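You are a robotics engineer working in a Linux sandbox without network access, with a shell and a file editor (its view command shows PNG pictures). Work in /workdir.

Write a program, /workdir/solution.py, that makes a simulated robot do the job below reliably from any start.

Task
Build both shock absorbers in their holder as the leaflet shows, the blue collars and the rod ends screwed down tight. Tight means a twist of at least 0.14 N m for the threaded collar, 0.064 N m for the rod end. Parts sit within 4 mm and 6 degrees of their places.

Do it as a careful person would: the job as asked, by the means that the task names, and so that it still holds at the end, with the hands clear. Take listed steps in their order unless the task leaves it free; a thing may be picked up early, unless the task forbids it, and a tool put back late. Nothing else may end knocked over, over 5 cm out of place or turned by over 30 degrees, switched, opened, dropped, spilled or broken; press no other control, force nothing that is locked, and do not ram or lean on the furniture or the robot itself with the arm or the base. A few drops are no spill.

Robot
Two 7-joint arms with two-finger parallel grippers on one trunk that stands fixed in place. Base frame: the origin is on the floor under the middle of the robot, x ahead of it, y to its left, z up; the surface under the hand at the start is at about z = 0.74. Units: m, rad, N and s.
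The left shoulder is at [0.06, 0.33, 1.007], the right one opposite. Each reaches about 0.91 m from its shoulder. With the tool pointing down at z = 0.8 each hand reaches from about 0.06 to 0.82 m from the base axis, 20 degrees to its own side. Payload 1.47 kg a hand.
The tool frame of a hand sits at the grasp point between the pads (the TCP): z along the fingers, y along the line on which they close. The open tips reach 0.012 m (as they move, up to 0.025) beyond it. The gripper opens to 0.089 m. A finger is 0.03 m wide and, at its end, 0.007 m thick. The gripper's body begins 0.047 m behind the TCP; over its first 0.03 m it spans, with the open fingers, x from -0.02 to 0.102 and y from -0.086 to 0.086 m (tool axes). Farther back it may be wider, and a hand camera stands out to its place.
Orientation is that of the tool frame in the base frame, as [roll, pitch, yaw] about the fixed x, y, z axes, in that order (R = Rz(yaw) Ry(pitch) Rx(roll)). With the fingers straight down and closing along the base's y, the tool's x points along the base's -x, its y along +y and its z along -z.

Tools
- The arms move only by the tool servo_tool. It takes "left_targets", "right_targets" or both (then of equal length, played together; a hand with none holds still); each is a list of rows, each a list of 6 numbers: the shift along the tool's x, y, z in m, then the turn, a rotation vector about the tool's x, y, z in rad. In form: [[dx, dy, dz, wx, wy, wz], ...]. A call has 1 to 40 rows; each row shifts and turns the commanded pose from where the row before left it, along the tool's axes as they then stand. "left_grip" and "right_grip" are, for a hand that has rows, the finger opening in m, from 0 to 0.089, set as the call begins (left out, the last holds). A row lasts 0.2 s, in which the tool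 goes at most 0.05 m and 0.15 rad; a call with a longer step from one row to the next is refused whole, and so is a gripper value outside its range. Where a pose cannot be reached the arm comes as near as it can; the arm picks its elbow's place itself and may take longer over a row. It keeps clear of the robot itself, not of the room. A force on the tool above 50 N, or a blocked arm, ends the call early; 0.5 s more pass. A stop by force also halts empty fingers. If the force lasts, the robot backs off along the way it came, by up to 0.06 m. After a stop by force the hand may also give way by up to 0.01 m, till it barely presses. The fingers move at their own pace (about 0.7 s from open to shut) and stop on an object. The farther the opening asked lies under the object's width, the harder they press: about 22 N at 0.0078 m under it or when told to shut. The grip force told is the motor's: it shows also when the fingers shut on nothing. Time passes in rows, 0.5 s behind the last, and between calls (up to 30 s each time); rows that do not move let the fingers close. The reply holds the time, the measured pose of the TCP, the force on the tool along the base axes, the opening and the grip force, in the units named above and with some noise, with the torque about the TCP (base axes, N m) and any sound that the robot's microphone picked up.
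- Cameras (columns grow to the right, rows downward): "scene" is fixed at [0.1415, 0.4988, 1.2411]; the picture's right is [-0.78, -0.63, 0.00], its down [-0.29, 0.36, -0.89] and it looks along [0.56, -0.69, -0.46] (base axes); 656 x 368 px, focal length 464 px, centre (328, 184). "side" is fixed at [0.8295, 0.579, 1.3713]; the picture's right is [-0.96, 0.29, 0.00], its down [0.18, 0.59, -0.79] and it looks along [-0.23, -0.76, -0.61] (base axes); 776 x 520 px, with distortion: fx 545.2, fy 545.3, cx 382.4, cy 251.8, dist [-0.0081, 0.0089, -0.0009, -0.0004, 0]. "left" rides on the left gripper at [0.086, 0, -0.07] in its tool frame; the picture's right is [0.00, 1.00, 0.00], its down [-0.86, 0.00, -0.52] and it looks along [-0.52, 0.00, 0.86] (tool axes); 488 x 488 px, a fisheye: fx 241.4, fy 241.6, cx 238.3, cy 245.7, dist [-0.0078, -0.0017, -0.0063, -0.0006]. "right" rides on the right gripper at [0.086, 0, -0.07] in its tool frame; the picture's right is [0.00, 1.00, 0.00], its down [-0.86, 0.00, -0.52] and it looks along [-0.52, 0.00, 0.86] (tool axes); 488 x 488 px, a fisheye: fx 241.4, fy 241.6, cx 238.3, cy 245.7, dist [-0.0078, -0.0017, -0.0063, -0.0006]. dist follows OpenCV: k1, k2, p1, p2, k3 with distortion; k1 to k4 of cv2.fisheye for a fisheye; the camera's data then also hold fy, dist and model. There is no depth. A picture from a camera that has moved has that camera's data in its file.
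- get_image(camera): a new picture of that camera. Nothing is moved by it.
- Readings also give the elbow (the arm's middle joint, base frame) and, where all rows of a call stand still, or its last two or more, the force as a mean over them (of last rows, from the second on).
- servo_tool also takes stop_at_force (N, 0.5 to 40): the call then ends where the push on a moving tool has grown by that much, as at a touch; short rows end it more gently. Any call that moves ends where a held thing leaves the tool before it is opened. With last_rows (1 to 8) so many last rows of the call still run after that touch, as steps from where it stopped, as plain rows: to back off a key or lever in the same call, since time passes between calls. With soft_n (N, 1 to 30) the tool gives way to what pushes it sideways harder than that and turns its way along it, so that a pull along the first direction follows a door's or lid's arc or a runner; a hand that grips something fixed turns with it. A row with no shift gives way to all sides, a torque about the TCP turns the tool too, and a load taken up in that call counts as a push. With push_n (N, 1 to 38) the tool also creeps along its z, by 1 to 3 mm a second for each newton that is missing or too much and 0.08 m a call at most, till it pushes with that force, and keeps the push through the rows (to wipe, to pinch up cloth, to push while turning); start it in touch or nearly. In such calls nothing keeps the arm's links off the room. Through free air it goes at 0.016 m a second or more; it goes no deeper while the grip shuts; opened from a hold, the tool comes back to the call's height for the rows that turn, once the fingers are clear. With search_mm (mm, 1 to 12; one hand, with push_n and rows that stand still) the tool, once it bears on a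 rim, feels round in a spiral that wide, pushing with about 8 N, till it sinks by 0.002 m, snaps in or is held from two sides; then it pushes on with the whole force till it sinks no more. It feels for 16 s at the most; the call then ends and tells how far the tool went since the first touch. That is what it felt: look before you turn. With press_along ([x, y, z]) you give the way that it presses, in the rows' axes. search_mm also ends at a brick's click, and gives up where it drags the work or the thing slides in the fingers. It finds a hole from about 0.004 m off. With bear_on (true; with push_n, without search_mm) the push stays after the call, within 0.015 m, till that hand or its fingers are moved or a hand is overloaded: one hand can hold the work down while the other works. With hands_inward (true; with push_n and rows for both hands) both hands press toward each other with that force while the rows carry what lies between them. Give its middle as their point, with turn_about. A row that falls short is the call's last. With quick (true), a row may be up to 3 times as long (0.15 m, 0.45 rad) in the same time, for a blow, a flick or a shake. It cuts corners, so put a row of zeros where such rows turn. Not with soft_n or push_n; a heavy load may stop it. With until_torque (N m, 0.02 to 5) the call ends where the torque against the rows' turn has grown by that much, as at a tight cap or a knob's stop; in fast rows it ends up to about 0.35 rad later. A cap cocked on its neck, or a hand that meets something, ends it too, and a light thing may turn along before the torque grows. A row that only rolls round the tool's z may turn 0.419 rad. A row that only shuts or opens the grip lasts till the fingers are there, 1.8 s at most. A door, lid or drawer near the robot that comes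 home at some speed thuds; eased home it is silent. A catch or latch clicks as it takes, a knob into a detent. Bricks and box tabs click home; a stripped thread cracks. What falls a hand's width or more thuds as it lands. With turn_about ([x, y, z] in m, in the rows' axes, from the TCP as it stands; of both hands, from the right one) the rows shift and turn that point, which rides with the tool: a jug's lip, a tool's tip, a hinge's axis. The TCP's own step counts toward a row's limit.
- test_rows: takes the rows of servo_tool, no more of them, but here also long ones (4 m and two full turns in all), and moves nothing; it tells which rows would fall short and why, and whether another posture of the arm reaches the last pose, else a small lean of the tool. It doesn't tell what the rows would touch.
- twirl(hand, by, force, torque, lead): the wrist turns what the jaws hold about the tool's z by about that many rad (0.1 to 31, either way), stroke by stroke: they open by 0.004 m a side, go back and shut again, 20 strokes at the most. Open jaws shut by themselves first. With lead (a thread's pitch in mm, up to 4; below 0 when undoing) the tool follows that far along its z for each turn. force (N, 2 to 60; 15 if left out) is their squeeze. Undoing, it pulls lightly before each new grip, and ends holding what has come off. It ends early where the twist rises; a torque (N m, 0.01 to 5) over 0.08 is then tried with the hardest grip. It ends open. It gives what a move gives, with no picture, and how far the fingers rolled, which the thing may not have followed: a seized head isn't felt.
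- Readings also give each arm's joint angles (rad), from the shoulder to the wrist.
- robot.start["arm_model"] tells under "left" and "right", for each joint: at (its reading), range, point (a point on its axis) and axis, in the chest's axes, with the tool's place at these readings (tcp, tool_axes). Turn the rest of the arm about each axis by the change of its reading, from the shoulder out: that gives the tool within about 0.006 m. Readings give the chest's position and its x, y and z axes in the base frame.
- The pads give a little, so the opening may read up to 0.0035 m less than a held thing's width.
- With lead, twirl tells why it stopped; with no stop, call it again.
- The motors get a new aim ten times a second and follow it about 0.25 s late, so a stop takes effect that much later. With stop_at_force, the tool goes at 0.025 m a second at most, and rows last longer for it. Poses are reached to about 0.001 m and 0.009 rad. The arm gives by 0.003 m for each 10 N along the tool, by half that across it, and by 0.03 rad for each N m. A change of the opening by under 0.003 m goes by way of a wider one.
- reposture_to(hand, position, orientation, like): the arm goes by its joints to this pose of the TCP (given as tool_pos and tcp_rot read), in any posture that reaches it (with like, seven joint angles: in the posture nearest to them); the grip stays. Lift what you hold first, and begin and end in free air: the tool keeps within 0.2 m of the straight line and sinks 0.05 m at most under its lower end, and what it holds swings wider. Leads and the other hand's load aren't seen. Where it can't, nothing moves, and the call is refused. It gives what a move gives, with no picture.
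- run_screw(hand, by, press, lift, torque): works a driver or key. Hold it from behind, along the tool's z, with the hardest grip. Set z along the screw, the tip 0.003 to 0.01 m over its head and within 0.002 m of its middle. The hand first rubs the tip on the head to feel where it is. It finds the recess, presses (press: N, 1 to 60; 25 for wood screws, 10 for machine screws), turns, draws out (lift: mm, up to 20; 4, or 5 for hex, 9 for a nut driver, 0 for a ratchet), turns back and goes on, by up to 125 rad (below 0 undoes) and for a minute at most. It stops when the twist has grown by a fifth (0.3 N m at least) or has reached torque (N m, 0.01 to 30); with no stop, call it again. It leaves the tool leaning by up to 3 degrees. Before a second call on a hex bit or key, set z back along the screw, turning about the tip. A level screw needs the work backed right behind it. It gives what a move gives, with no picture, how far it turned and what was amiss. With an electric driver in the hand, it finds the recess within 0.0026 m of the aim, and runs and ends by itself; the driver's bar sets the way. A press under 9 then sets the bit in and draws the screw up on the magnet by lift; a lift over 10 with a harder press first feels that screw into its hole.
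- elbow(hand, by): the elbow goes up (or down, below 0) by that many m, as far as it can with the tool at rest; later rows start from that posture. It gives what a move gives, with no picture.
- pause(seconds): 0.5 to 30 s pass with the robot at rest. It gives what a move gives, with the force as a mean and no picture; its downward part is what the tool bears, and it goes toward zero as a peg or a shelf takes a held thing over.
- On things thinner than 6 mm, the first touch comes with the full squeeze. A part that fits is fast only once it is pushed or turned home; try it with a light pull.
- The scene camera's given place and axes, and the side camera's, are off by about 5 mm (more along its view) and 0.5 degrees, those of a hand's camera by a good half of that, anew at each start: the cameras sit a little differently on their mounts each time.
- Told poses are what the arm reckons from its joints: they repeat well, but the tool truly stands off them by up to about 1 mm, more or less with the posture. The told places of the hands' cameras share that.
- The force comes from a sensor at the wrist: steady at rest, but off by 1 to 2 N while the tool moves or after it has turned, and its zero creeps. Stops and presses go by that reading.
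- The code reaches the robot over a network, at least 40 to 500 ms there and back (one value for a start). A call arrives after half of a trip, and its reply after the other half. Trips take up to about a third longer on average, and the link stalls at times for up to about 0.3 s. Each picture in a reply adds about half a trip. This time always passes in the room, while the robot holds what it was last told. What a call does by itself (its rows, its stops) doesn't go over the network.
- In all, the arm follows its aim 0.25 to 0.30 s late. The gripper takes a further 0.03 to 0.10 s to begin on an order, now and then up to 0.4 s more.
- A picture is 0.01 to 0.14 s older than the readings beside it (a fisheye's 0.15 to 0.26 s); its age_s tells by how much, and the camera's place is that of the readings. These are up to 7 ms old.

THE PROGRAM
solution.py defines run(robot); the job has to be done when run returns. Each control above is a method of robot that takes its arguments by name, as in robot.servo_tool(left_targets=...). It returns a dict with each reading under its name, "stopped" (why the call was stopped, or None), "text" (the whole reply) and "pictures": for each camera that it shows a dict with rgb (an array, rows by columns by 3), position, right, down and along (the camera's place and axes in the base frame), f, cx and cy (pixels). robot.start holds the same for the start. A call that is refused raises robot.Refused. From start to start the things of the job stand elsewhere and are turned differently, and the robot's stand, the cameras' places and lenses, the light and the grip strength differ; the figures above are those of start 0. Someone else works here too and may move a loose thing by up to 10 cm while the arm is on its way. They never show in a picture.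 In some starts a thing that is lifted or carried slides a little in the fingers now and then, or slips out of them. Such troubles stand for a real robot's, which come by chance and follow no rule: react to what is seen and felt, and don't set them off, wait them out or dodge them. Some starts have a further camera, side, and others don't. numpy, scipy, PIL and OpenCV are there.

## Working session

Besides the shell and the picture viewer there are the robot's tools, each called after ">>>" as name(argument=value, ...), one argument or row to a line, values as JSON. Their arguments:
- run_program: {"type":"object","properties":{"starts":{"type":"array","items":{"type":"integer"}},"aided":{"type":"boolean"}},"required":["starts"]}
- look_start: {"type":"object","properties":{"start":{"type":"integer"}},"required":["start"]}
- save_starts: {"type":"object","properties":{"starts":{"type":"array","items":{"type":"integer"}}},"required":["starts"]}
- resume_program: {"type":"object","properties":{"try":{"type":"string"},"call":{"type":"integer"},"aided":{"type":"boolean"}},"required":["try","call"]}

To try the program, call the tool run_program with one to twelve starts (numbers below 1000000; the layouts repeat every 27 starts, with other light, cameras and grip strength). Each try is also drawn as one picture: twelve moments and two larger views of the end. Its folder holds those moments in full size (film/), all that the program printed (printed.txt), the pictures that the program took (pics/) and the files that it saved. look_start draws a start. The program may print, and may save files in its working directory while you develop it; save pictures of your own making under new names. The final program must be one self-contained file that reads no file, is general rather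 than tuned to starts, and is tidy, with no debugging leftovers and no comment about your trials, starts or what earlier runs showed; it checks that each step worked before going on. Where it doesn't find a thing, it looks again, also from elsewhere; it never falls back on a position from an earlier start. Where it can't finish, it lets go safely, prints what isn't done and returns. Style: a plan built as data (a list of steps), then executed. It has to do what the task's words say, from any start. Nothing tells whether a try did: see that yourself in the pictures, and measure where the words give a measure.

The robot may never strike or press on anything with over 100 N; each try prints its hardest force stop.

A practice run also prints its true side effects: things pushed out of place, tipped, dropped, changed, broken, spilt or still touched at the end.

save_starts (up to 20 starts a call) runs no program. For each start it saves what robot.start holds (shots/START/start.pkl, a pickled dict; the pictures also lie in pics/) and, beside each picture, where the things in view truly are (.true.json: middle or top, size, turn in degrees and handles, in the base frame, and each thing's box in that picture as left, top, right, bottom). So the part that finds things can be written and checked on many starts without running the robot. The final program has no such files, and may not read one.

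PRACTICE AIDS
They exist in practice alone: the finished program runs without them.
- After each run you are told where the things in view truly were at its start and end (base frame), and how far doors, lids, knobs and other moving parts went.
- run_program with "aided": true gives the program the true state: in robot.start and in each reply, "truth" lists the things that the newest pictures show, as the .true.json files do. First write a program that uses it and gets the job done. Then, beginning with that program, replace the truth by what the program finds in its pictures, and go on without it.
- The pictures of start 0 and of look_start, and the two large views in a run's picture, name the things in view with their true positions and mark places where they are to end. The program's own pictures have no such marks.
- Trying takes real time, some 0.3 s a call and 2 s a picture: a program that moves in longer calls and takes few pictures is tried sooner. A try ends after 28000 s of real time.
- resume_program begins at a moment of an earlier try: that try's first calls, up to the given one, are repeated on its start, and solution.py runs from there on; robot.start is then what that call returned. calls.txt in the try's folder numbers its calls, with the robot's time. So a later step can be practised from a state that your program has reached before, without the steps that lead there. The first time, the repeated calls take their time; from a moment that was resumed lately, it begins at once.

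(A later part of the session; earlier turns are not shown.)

>>> run_program(
  starts=[241,214],
)

```text
start 241: the program ran to its end; ended at 283 s after 143 calls; force stops 0; side effects: none; picture: runs/045_start241/film.png
truly, at the start (base frame, m): shock body middle [0.663, 0.122, 0.762], turned -75.0 degrees; preload spacer middle [0.654, 0.225, 0.744], turned -82.0 degrees; bump stop middle [0.697, 0.281, 0.746], turned -164.0 degrees; coil spring middle [0.676, -0.13, 0.777], turned 131.0 degrees; spring cup middle [0.477, 0.192, 0.746], turned -2.0 degrees; shock body middle [0.525, -0.177, 0.762], turned -94.0 degrees; preload spacer middle [0.563, -0.369, 0.744], turned 60.0 degrees; bump stop middle [0.793, -0.36, 0.746], turned 131.0 degrees; coil spring middle [0.549, 0.017, 0.777], turned -142.0 degrees; spring cup middle [0.51, -0.281, 0.746], turned 110.0 degrees; threaded collar middle [0.499, -0.076, 0.744], turned 147.0 degrees; rod end middle [0.564, 0.126, 0.756], turned -177.0 degrees; threaded collar middle [0.662, -0.221, 0.744], turned -95.0 degrees; rod end middle [0.685, -0.273, 0.756], turned -167.0 degrees; shock rest middle [0.65, 0.118, 0.752], turned -75.0 degrees; shock rest middle [0.512, -0.176, 0.752], turned -94.0 degrees
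truly, at the end (base frame, m): shock body middle [0.63, -0.018, 0.812], turned 90.0 degrees; preload spacer middle [0.654, 0.225, 0.744], turned -82.0 degrees; bump stop middle [0.697, 0.281, 0.746], turned -164.0 degrees; coil spring middle [0.43, 0.0, 0.777], turned -48.0 degrees; spring cup middle [0.477, 0.192, 0.746], turned -2.0 degrees; shock body middle [0.63, -0.102, 0.812], turned 90.0 degrees; preload spacer middle [0.563, -0.369, 0.744], turned 60.0 degrees; bump stop middle [0.793, -0.36, 0.746], turned 131.0 degrees; coil spring middle [0.391, 0.12, 0.777], turned 38.0 degrees; spring cup middle [0.51, -0.281, 0.746], turned 110.0 degrees; threaded collar middle [0.499, -0.076, 0.744], turned 147.0 degrees; rod end middle [0.564, 0.126, 0.756], turned -177.0 degrees; threaded collar middle [0.662, -0.221, 0.744], turned -95.0 degrees; rod end middle [0.685, -0.273, 0.756], turned -167.0 degrees; post collar middle [0.525, 0.405, 0.744], turned -90.0 degrees; narrow foam wheel middle [0.565, 0.455, 0.765], turned 0.0 degrees
hid shock body [599.5, 103.9, 762.0] z[0.959, 0.284, 0.0] yaw0.0
hid threaded collar [662.6, -221.5, 740.0] z[0.0, 0.0, 1.0] yaw0.0
again shock body ['[598.7, 104.7, 762.0] z[0.966, 0.259, 0.0] yaw0.0']
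again threaded collar ['[662.3, -222.2, 740.0] z[0.0, 0.0, 1.0] yaw0.0']
Both shock absorbers are built.

start 214: the program ran to its end; ended at 309 s after 143 calls; force stops 0; side effects: none; picture: runs/045_start214/film.png
truly, at the start (base frame, m): shock body middle [0.663, 0.122, 0.762], turned -75.0 degrees; preload spacer middle [0.654, 0.226, 0.744], turned -82.0 degrees; bump stop middle [0.697, 0.282, 0.746], turned -164.0 degrees; coil spring middle [0.676, -0.13, 0.777], turned 131.0 degrees; spring cup middle [0.477, 0.193, 0.746], turned -2.0 degrees; shock body middle [0.526, -0.177, 0.762], turned -94.0 degrees; preload spacer middle [0.563, -0.369, 0.744], turned 60.0 degrees; bump stop middle [0.793, -0.359, 0.746], turned 131.0 degrees; coil spring middle [0.549, 0.017, 0.777], turned -142.0 degrees; spring cup middle [0.51, -0.28, 0.746], turned 110.0 degrees; threaded collar middle [0.499, -0.076, 0.744], turned 147.0 degrees; rod end middle [0.564, 0.126, 0.756], turned -177.0 degrees; threaded collar middle [0.662, -0.22, 0.744], turned -95.0 degrees; rod end middle [0.686, -0.273, 0.756], turned -167.0 degrees; shock rest middle [0.512, -0.176, 0.752], turned -94.0 degrees; shock rest middle [0.65, 0.119, 0.752], turned -75.0 degrees
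truly, at the end (base frame, m): shock body middle [0.63, -0.017, 0.812], turned 89.0 degrees; preload spacer middle [0.654, 0.226, 0.744], turned -82.0 degrees; bump stop middle [0.697, 0.282, 0.746], turned -164.0 degrees; coil spring middle [0.431, 0.001, 0.777], turned -47.0 degrees; spring cup middle [0.477, 0.193, 0.746], turned -2.0 degrees; shock body middle [0.63, -0.101, 0.812], turned 90.0 degrees; preload spacer middle [0.563, -0.369, 0.744], turned 60.0 degrees; bump stop middle [0.793, -0.359, 0.746], turned 131.0 degrees; coil spring middle [0.391, 0.123, 0.777], turned 98.0 degrees; spring cup middle [0.51, -0.28, 0.746], turned 110.0 degrees; threaded collar middle [0.499, -0.076, 0.744], turned 147.0 degrees; rod end middle [0.564, 0.126, 0.756], turned -177.0 degrees; threaded collar middle [0.662, -0.22, 0.744], turned -95.0 degrees; rod end middle [0.686, -0.273, 0.756], turned -167.0 degrees; speed controller middle [0.58, 0.35, 0.75], turned -90.0 degrees; shock rest middle [0.511, -0.177, 0.752], turned -93.0 degrees
hid shock body [599.1, 105.3, 762.0] z[0.966, 0.259, 0.0] yaw0.0
hid threaded collar [662.7, -220.2, 740.0] z[0.0, 0.0, 1.0] yaw0.0
again shock body ['[599.2, 104.9, 762.0] z[0.972, 0.233, 0.0] yaw0.0']
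again threaded collar ['[662.0, -220.4, 740.0] z[0.0, 0.0, 1.0] yaw0.0']
Both shock absorbers are built.
```

```bash
cd /workdir && ./fin && cp solution.py keep/v046.py && rm -rf keep/src046 && cp -r src keep/src046 && grep -c "REC\|pickle\|open(" solution.py; cat src/a_head.py src/b_parts.py
```

```text
unused ['__call__'] 1896
5
"""Builds two shock absorbers in their holder, in the order of the leaflet.

The hand cameras find the holder and the parts. A body is passed from one hand to the other
to stand it up; the other parts are gripped with the hand leaning, so that the rod passes
between the palm and the camera. Lengths are in metres unless multiplied by MM.
"""
from dataclasses import dataclass, field, replace
from functools import lru_cache, partial
from itertools import islice, product
from operator import itemgetter

import cv2
import numpy as np
from scipy import ndimage
from scipy.optimize import least_squares
from scipy.spatial.distance import cdist
from scipy.spatial.transform import Rotation

MM = 0.001
DEG = np.pi / 180
X, Y, Z = np.eye(3)
TABLE = 0.74
HANDS = ("left", "right")
first = itemgetter(0)


class Trouble(Exception):
    """A step did not work out."""


# ---------------------------------------------------------------- geometry

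def unit(vectors):
    return vectors / (np.linalg.norm(vectors, axis=-1, keepdims=True) + 1e-12)


def frame(position=(0, 0, 0), rotation=None):
    """A pose as a 4x4 matrix."""
    pose = np.eye(4)
    pose[:3, 3] = position
    if rotation is not None:
        pose[:3, :3] = rotation
    return pose


def turn(vector):
    return Rotation.from_rotvec(vector).as_matrix()


def rotvec(rotation):
    return Rotation.from_matrix(rotation).as_rotvec()


def angle_between(a, b):
    return np.linalg.norm(rotvec(a[:3, :3].T @ b[:3, :3]))


def inverse(pose):
    return frame(-pose[:3, 3] @ pose[:3, :3], pose[:3, :3].T)


def apply(pose, points):
    return np.asarray(points) @ pose[:3, :3].T + pose[:3, 3]


def shifted(pose, by):
    return frame(by) @ pose


def at_least(pose, height):
    """The pose, raised if need be to a height over the table."""
    return shifted(pose, max(0.0, TABLE + height - pose[2, 3]) * Z)


def swung(pose, centre, vector):
    """The pose turned by a rotation vector about a point."""
    return frame(centre, turn(vector)) @ frame(-np.asarray(centre)) @ pose


def between(start, end, stride, sweep, least=1):
    """Evenly spaced poses after start up to end, at most stride (m) and sweep (rad) apart."""
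    shift = end[:3, 3] - start[:3, 3]
    spin = rotvec(end[:3, :3] @ start[:3, :3].T)
    count = int(np.ceil(max(np.linalg.norm(shift) / stride, np.linalg.norm(spin) / sweep, least) - 1e-6))
    return [frame(start[:3, 3] + shift * k / count, turn(spin * k / count) @ start[:3, :3])
            for k in range(1, count + 1)]


def heading(vector):
    return np.arctan2(vector[1], vector[0])


def level(angle):
    return np.stack([np.cos(angle), np.sin(angle), 0.0 * angle], -1)


def wrapped(angle, period=2 * np.pi):
    return (angle + period / 2) % period - period / 2


def apart(a, b):
    """Distance seen from above."""
    return np.hypot(a[0] - b[0], a[1] - b[1])


def attitude(azimuth, lean):
    """Tool axes with the camera toward the azimuth and the fingers leaning that way."""
    return turn(azimuth * Z) @ turn(-lean * Y) @ np.diag([1.0, -1.0, -1.0])


def tip_reach(opening):
    """How far the fingertips stand beyond the TCP; they swing on 55 mm links."""
    return np.sqrt(0.055 ** 2 - (opening / 2 - 0.009) ** 2) - 0.0298


# ---------------------------------------------------------------- the parts

@dataclass(frozen=True, eq=False)
class Drum:
    """A cylinder or prism of a part, in mm, and the tone in which it stands out in a picture."""
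    tone: str
    radius: float
    foot: float
    top: float
    bore: float = 0.0
    flats: int = 0
    place: np.ndarray = field(default_factory=frame)


@dataclass(frozen=True, eq=False)
class Kind:
    """A sort of part, with its origin in the middle of its foot and z along its axis.

    lies are its poses at rest: first the usual one, then flat on the table, then any others.
    width is what the fingers span, between narrowest and widest; grip_at is the height of their tips over the foot.
    entry and seat are the foot's heights over the table where it meets the shock and where it rests.
    face is what to fit in a close look, if not the drums.
    """
    name: str
    tone: str
    drums: tuple
    lies: tuple
    face: tuple
    width: float
    narrowest: float
    widest: float
    height: float
    grip_at: float
    entry: float
    seat: float

    def spans(self, in_tool):
        """The least and the most that the fingers may span when they hold the part in this pose."""
        if abs(in_tool[1, 2]) < 0.2:
            return self.narrowest, self.widest
        return min(0.7 * self.height, self.narrowest), np.hypot(self.height, self.widest)


def kind_in_mm(name, drums, lies, face=None, **sizes):
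    tone = next(drum.tone for drum in drums if drum.tone)
    return Kind(name, tone, drums, lies, face or drums, **{key: size * MM for key, size in sizes.items()})


def lying(axis_height, middle, slant=0):
    return frame(axis_height * MM * Z, turn(-slant * DEG * Y) @ np.array([Z, -Y, X]).T) @ frame(-middle * MM * Z)


UPRIGHT = frame()
CAP = Drum("blue", 13.9, 13, 25)
TUBE = Drum("glossy", 12, 25, 78.5)
NUT = Drum("blue", 7, 81, 88.2, flats=6)
NUT_FACE = Drum("blue", 7, 88.1, 88.2, flats=6)
ROD = Drum("glossy", 2.9, 88.2, 133)
ROD_TIP = Drum("bright", 2.2, 133, 134)
CUP_UNDERSIDE = [Drum("glossy", 16.8, 7.9, 8), Drum("glossy", 11.7, 12.9, 13, bore=4.2)]
BODY_EYE = Drum("", 7, -4, 4, place=frame(7 * MM * Z, turn(90 * DEG * Y)))
BALL_EYE = Drum("black", 9, -4, 4, place=frame(24 * MM * Z, turn(90 * DEG * Y)))

BODY = kind_in_mm("shock body", [BODY_EYE, CAP, TUBE, NUT, ROD, ROD_TIP],
                  [lying(22, 19), lying(13.5, 19), lying(13.5, 19, 12), lying(24, 19, -6)],
                  width=24, narrowest=21, widest=29, height=134, grip_at=55, entry=20, seat=5)
COLLAR = kind_in_mm("threaded collar", [Drum("blue", 16.7, 0, 9, bore=12.8)], [UPRIGHT, lying(17, 4.5)],
                    [Drum("blue", 16.8, 8.9, 9, bore=12.1)],
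                    width=34, narrowest=30, widest=36.5, height=9, grip_at=1, entry=86, seat=35.5)
SPACER = kind_in_mm("preload spacer", [Drum("metal", 16.7, 0, 8, bore=12.5)], [UPRIGHT, lying(16.5, 4)],
                    [Drum("glossy", 16.8, 7.9, 8, bore=12.7)],
                    width=33, narrowest=29, widest=36, height=8, grip_at=1, entry=86, seat=40.3)
BUMP = kind_in_mm("bump stop", [Drum("", 2.8, 0, 0), Drum("yellow", 7.9, 0, 12), Drum("", 2.8, 12, 12)],
                  [UPRIGHT, lying(7.6, 6)],
                  width=15.3, narrowest=13.3, widest=18, height=12, grip_at=1.5, entry=139, seat=93)
SPRING = kind_in_mm("coil spring", [Drum("red", 15.3, 0, 75, bore=13.1)],
                    [UPRIGHT, lying(15.3, 37), lying(27, 37, 20), lying(37, 37, 45)],
                    width=31, narrowest=27, widest=34, height=75, grip_at=48, entry=86, seat=48.3)
CUP = kind_in_mm("spring cup", [Drum("", 12, 0, 5), Drum("dark", 16.5, 5, 13)], [UPRIGHT, lying(16.5, 9)],
                 [Drum("glossy", 16.8, 12.9, 13, bore=3.4)],
                 width=33, narrowest=29, widest=36, height=13, grip_at=5.5, entry=139, seat=118.3)
ROD_END = kind_in_mm("rod end", [Drum("black", 6.3, 0, 16), BALL_EYE],
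                     [UPRIGHT, lying(6.3, 16, -8), lying(8, 16, 6) @ frame(rotation=turn(90 * DEG * Z))],
                     width=12.6, narrowest=5.5, widest=21, height=33, grip_at=6, entry=139, seat=138)

PLATE = np.array([60, 160, 4]) * MM
REST = np.array([64, 38, 3]) * MM
ON_REST = lying(22, 53)
REST_POSTS = [(x, y, 24 if abs(y) > 10 else 10) for x in (-22, 22) for y in range(-15, 16, 6)]
SOCKET = Drum("", 18, 0, 28)
SOCKET_OFFSET = 42 * MM
LEAFLET_HALF, LEAFLET_SLOPE = 0.21, turn(30 * DEG * Y) @ Z
```

```bash
cd /workdir && cat src/e_arm.py
```

```text
# ---------------------------------------------------------------- the hand's shape

FULL_OPENING = 0.089
SEEN_BOXES = 9
LINK_RADIUS, ELBOW_BULGE, WRIST_BULGE = 0.055, 0.075, 0.02


def hand_boxes(opening):
    """Boxes (x, y and z spans, tool axes) that cover the hand; its camera sees the first ones."""
    half, tip = opening / 2, tip_reach(opening)
    finger = [((-0.015, 0.015), (half, half + 0.007), (tip - 0.012, tip)),
              ((-0.015, 0.015), (half, half + 0.014), (tip - 0.040, tip - 0.012)),
              ((-0.014, 0.014), (half, half + 0.022), (-0.047, tip - 0.040)),
              ((-0.007, 0.007), (half + 0.02, 0.057 + 0.66 * half), (-0.07, tip - 0.052))]
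    mirrored = [(x, (-y[1], -y[0]), z) for x, y, z in finger]
    return finger + mirrored + [((-0.024, 0.031), (-0.053, 0.053), (-0.082, -0.047)),
                                ((-0.038, 0.038), (-0.055, 0.055), (-0.200, -0.082)),
                                ((-0.056, -0.03), (-0.018, 0.018), (-0.122, -0.082)),
                                ((0.072, 0.112), (-0.016, 0.016), (-0.100, -0.064))]


def box_points(box, spacing):
    """Points on the faces of a box."""
    axes = [np.linspace(low, high, int(np.ceil((high - low) / spacing)) + 1) for low, high in box]
    grid = np.stack(np.meshgrid(*axes, indexing="ij"), -1)
    face = np.ones(grid.shape[:3], bool)
    face[1:-1, 1:-1, 1:-1] = False
    return grid[face]


@lru_cache(maxsize=None)
def hand_points(opening_mm):
    boxes = hand_boxes(opening_mm * MM)
    return np.concatenate([box_points(box, 0.005 if box[2][1] > 0 else 0.012) for box in boxes])


def lowest(pose, opening):
    """The height of the lowest point of the hand and the wrist."""
    return min(apply(pose, hand_points(round(opening / MM)))[:, 2].min(), apply(pose, -0.2 * Z)[2] - 1.3 * LINK_RADIUS)


# ---------------------------------------------------------------- the arms

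LEVERS = np.array([0.7, 0.7, 0.5, 0.5, 0.3, 0.3, 0.12])
SEARCH_PATTERN = np.vstack([np.zeros(3), CIRCLE[::8], CIRCLE[4::8], 3 ** 0.5 * CIRCLE[2::4]])


class Chain:
    """Kinematics of one arm."""

    def __init__(self, start, hand):
        model = start["arm_model"][hand]
        chest = frame(start["chest position"], np.transpose(start["chest axes"]))
        self.home = np.array(model["at"])
        self.low, self.high = np.array(model["range"]).T
        self.points = apply(chest, model["point"])
        self.axes = unit(np.array(model["axis"]) @ chest[:3, :3].T)
        self.tool = chest @ frame(model["tcp"], Rotation.from_matrix(np.transpose(model["tool_axes"])).as_matrix())
        self.cross = np.cross(np.eye(3), self.axes[:, None])
        self.shoulder = self.points[0]

    def forward(self, joints):
        """The tool's pose and each joint's point and axis."""
        change = (joints - self.home)[:, None, None]
        turns = np.eye(3) + np.sin(change) * self.cross + (1 - np.cos(change)) * self.cross @ self.cross
        rotation, shift = np.eye(3), np.zeros(3)
        points, axes = np.empty((7, 3)), np.empty((7, 3))
        for i in range(7):
            points[i], axes[i] = rotation @ self.points[i] + shift, rotation @ self.axes[i]
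            rotation = rotation @ turns[i]
            shift = points[i] - rotation @ self.points[i]
        return frame(shift, rotation) @ self.tool, points, axes

    def follow(self, joints, goal, rounds=8, shoulder_turn=None):
        """The joints that reach the goal by the least change, or else with the first one as given; or None."""
        for i in range(rounds):
            pose, points, axes = self.forward(joints)
            error = np.r_[goal[:3, 3] - pose[:3, 3], 0.3 * rotvec(goal[:3, :3] @ pose[:3, :3].T)]
            slopes = np.r_[np.cross(axes, pose[:3, 3] - points).T, 0.3 * axes.T]
            wish = np.zeros(7)
            if shoulder_turn is not None and i < 0.7 * rounds:
                wish[0] = 1.6 * (shoulder_turn - joints[0])
            step = wish + slopes.T @ np.linalg.solve(slopes @ slopes.T + 1e-4 * np.eye(6), error - slopes @ wish)
            if np.linalg.norm(error) < 0.3 * MM and np.abs(step).max() < 0.01:
                return joints
            joints = np.clip(joints + step / max(1, np.abs(step).max() / 0.4), self.low + 0.08, self.high - 0.08)
        return None

    def posture(self, goal):
        """Joints for the goal with the elbow up and tucked in and the wrist well bent, or None."""
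        wrist = apply(goal, -0.247 * Z) - self.shoulder
        if not 0.25 < np.linalg.norm(wrist) < 0.725:
            return None
        side, sense = np.sign(self.shoulder[1]), np.sign(self.axes[0, 2])
        tuck = side * np.clip(0.15 + side * heading(wrist), 0, 0.18) * ramp(np.hypot(*wrist[:2]), 0.36, 0.48)
        joints = np.array([sense * heading(wrist), 0.2, 0, 1.6, 0, 1.2, 0])
        pose, _, axes = self.forward(joints)
        roll = np.arctan2(np.cross(pose[:3, 1], goal[:3, 1]) @ axes[6], pose[:3, 1] @ goal[:3, 1])
        joints[6] = np.clip(roll, -2.9, 2.9)
        joints = self.follow(joints, goal, rounds=40, shoulder_turn=joints[0] - sense * tuck)
        if joints is None or not 0.5 < joints[3] < 2.7 or joints[5] < 0.3 or abs(joints[4]) > 1.9:
            return None
        return joints if abs(joints[6]) < 2.85 else None

    def track(self, joints, way):
        """The joints along straight lines through the poses, as the arm follows them, or None."""
        course, start = [joints], self.forward(joints)[0]
        for end in way:
            for pose in between(start, end, 0.03, 0.15):
                course.append(self.follow(course[-1], pose))
                if course[-1] is None:
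                    return None
            start = end
        return course

    def sweep(self, start, end):
        """Joints at even steps from one posture to another."""
        return np.linspace(start, end, int(np.abs((end - start) * LEVERS).max() / 0.025) + 3)[1:]


class Link:
    """Calls to the robot, and its latest readings."""

    def __init__(self, robot):
        self.robot = robot
        self.readings = dict(robot.start)

    def __call__(self, control, **arguments):
        try:
            reply = getattr(self.robot, control)(**arguments)
        except self.robot.Refused as refusal:
            raise Trouble(f"{control} was refused: {refusal}") from refusal
        self.readings.update(reply)
        return reply


class Arm:
    """One arm with its gripper and camera.

    aim is the pose that it was last told to take; held is the part in its fingers, posed in tool axes.
    """

    def __init__(self, link, hand):
        self.link, self.hand = link, hand
        self.side = 1 if hand == "left" else -1
        self.chain = Chain(link.readings, hand)
        self.aim = self.pose
        self.mount = np.zeros(6)
        self.balance = 150 / np.percentile(link.readings["pictures"][hand]["rgb"], 85, axis=(0, 1))
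        self.held = None
        self.parking = frame([0.38, 0.36 * self.side, 1.02], attitude(0.0, 0.0))
        self.perch = frame([0.47, 0.2 * self.side, 1.06], attitude(0.0, 0.0))

    def reading(self, name):
        return np.array(self.link.readings[f"{self.hand}_{name}"], float)

    @property
    def pose(self):
        return frame(self.reading("tool_pos"), Rotation.from_euler("xyz", self.reading("tcp_rot")).as_matrix())

    @property
    def joints(self):
        return self.reading("joint angles")

    @property
    def opening(self):
        return float(self.reading("gripper_width"))

    @property
    def force(self):
        return self.reading("wrist_force")

    def torque(self, about):
        return self.reading("wrist_torque") + np.cross(self.pose[:3, 3] - about, self.force)

    @property
    def lag(self):
        return np.linalg.norm((self.pose - self.aim)[:3, 3])

    @property
    def parked(self):
        return np.abs(self.pose - self.parking).max() < 0.03

    def row_to(self, pose):
        """Advances the aim to the pose by one row, rounded as the robot rounds it."""
        step = inverse(self.aim) @ pose
        row = np.r_[step[:3, 3], rotvec(step[:3, :3])].round(4)
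        self.aim = self.aim @ frame(row[:3], turn(row[3:]))
        return row.tolist()

    def glide(self, *way, stride=0.015, sweep=0.14, grip=None, rest=0, **options):
        """Goes through the poses in straight lines. Returns why it was stopped, or None."""
        poses, joints = [self.aim], self.joints
        for goal in way:
            for pose in between(poses[-1], goal, stride, sweep):
                after = self.chain.follow(joints, pose)
                after = joints if after is None else after
                poses += between(poses[-1], pose, stride, sweep, max(1, np.abs(after - joints).max() / 0.15))
                joints = after
        poses += [poses[-1]] * rest
        if grip is not None:
            options[f"{self.hand}_grip"] = float(np.clip(grip, 0, FULL_OPENING))
        for begin in range(0, len(poses) - 1, 40):
            batch = poses[begin:begin + 41]
            rows = [self.row_to(pose) for pose in batch[1:]]
            stopped = self.link("servo_tool", **{f"{self.hand}_targets": rows}, **options)["stopped"]
            if stopped and "measured one" in stopped:
                self.aim = self.pose
            elif stopped:
                line = unit(batch[-1][:3, 3] - batch[0][:3, 3])
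                self.aim = shifted(self.aim, line * (line @ (self.pose - self.aim)[:3, 3]))
            if self.lag > 10 * MM or angle_between(self.aim, self.pose) > 0.03:
                self.aim = self.pose
            self.check_hold()
            if stopped:
                return stopped
        return None

    def check_hold(self):
        if self.held and self.opening < min(self.held.kind.spans(self.held.pose)):
            name, self.held = self.held.kind.name, None
            raise Trouble(f"the {name} has slipped out of the {self.hand} hand")

    def move(self, *way, **options):
        """Like glide, through air that ought to be free."""
        stopped = self.glide(*way, **options)
        if not stopped and 1.5 * MM < self.lag < 10 * MM:
            self.aim = self.pose
            stopped = self.glide(way[-1])
        if stopped or np.linalg.norm((self.pose - way[-1])[:3, 3]) > 5 * MM:
            raise Trouble(f"the {self.hand} hand did not get there: {stopped or 'it fell short'}")

    def feel(self, by, force, stride=1.5 * MM):
        """Shifts until something pushes back. Returns whether something did."""
        return bool(self.glide(shifted(self.aim, by), stride=stride, stop_at_force=force))

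    def grip(self, opening):
        self.glide(grip=opening, rest=1)

    def release(self):
        self.held = None
        self.grip(self.opening + 12 * MM)

    @property
    def load(self):
        """The pose of the held part."""
        return self.pose @ self.held.pose

    def nudges(self, axis, spacing):
        """Brings the held part over an axis and then, time after time, over points around it."""
        foot = (self.load + self.aim @ self.held.pose)[:3, 3] / 2
        start = shifted(self.aim, np.r_[(axis - foot)[:2], 0])
        for nudge in spacing * SEARCH_PATTERN:
            self.move(at_least(self.aim, start[2, 3] - TABLE), shifted(start, nudge), stride=5 * MM)
            yield axis + nudge

    def rise(self, height):
        if self.aim[2, 3] < TABLE + height - 2 * MM:
            self.move(at_least(self.aim, height))

    def swing(self, goal, joints=None, splits=3):
        """Goes to the goal by the joints, ending in its usual posture. A wide swing is made in halves."""
        joints = self.chain.posture(goal) if joints is None else joints
        angles = Rotation.from_matrix(goal[:3, :3]).as_euler("xyz")
        try:
            stopped = self.link("reposture_to", hand=self.hand, position=goal[:3, 3].tolist(),
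                                orientation=angles.tolist(), like=joints.tolist())["stopped"]
        except Trouble:
            if not splits:
                raise
            halfway = (self.joints + joints) / 2
            self.swing(self.chain.forward(halfway)[0], halfway, splits - 1)
            self.swing(goal, joints, splits - 1)
            return
        self.aim = self.pose if stopped else goal
        self.check_hold()
        if stopped:
            raise Trouble(f"the {self.hand} arm was stopped: {stopped}")

    def twirl(self, angle, pitch, torque):
        """Screws on what is between the fingers. Returns whether the twist rose to the torque."""
        stopped = self.link("twirl", hand=self.hand, by=angle, lead=pitch / MM, torque=torque)["stopped"]
        self.aim = self.pose
        return "torque asked for" in (stopped or "")

    def look(self):
        picture = self.link("get_image", camera=self.hand)["pictures"][self.hand]
        return View(picture, self.pose, self.mount, self.balance, self.opening)
```

```bash
cd /workdir && grep -n "REC\|pickle\|open(" solution.py | cut -c1-140; grep -n "truth\|print(" solution.py | cut -c1-140
```

```text
1467:    def move_into_the_open(self, thing):
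1498:        self.move_into_the_open(blocker)
1508:                thing = self.move_into_the_open(thing)
1512:                self.move_into_the_open(blocker)
1532:                self.move_into_the_open(thing)
991:def footprint(posts, margin):
1133:        zone = (self.y > WALL_Y) & (np.abs(self.x) < 0.35) & ~footprint(self.posts(), 3 * MM)
1155:        odd = (blobs > 0) & ~np.isin(blobs, blobs[footprint(self.posts(), 0)]) & ~footprint(self.posts(), 0.012)
1160:            odd &= ~footprint(posts_of(BODY.drums, body.pose), 0.03)
1882:            print(f"{step.title}: {trouble}")
1893:            print("Not done:", "; ".join(left.title for left in plan[index:]))
1895:    print("Both shock absorbers are built.")
```

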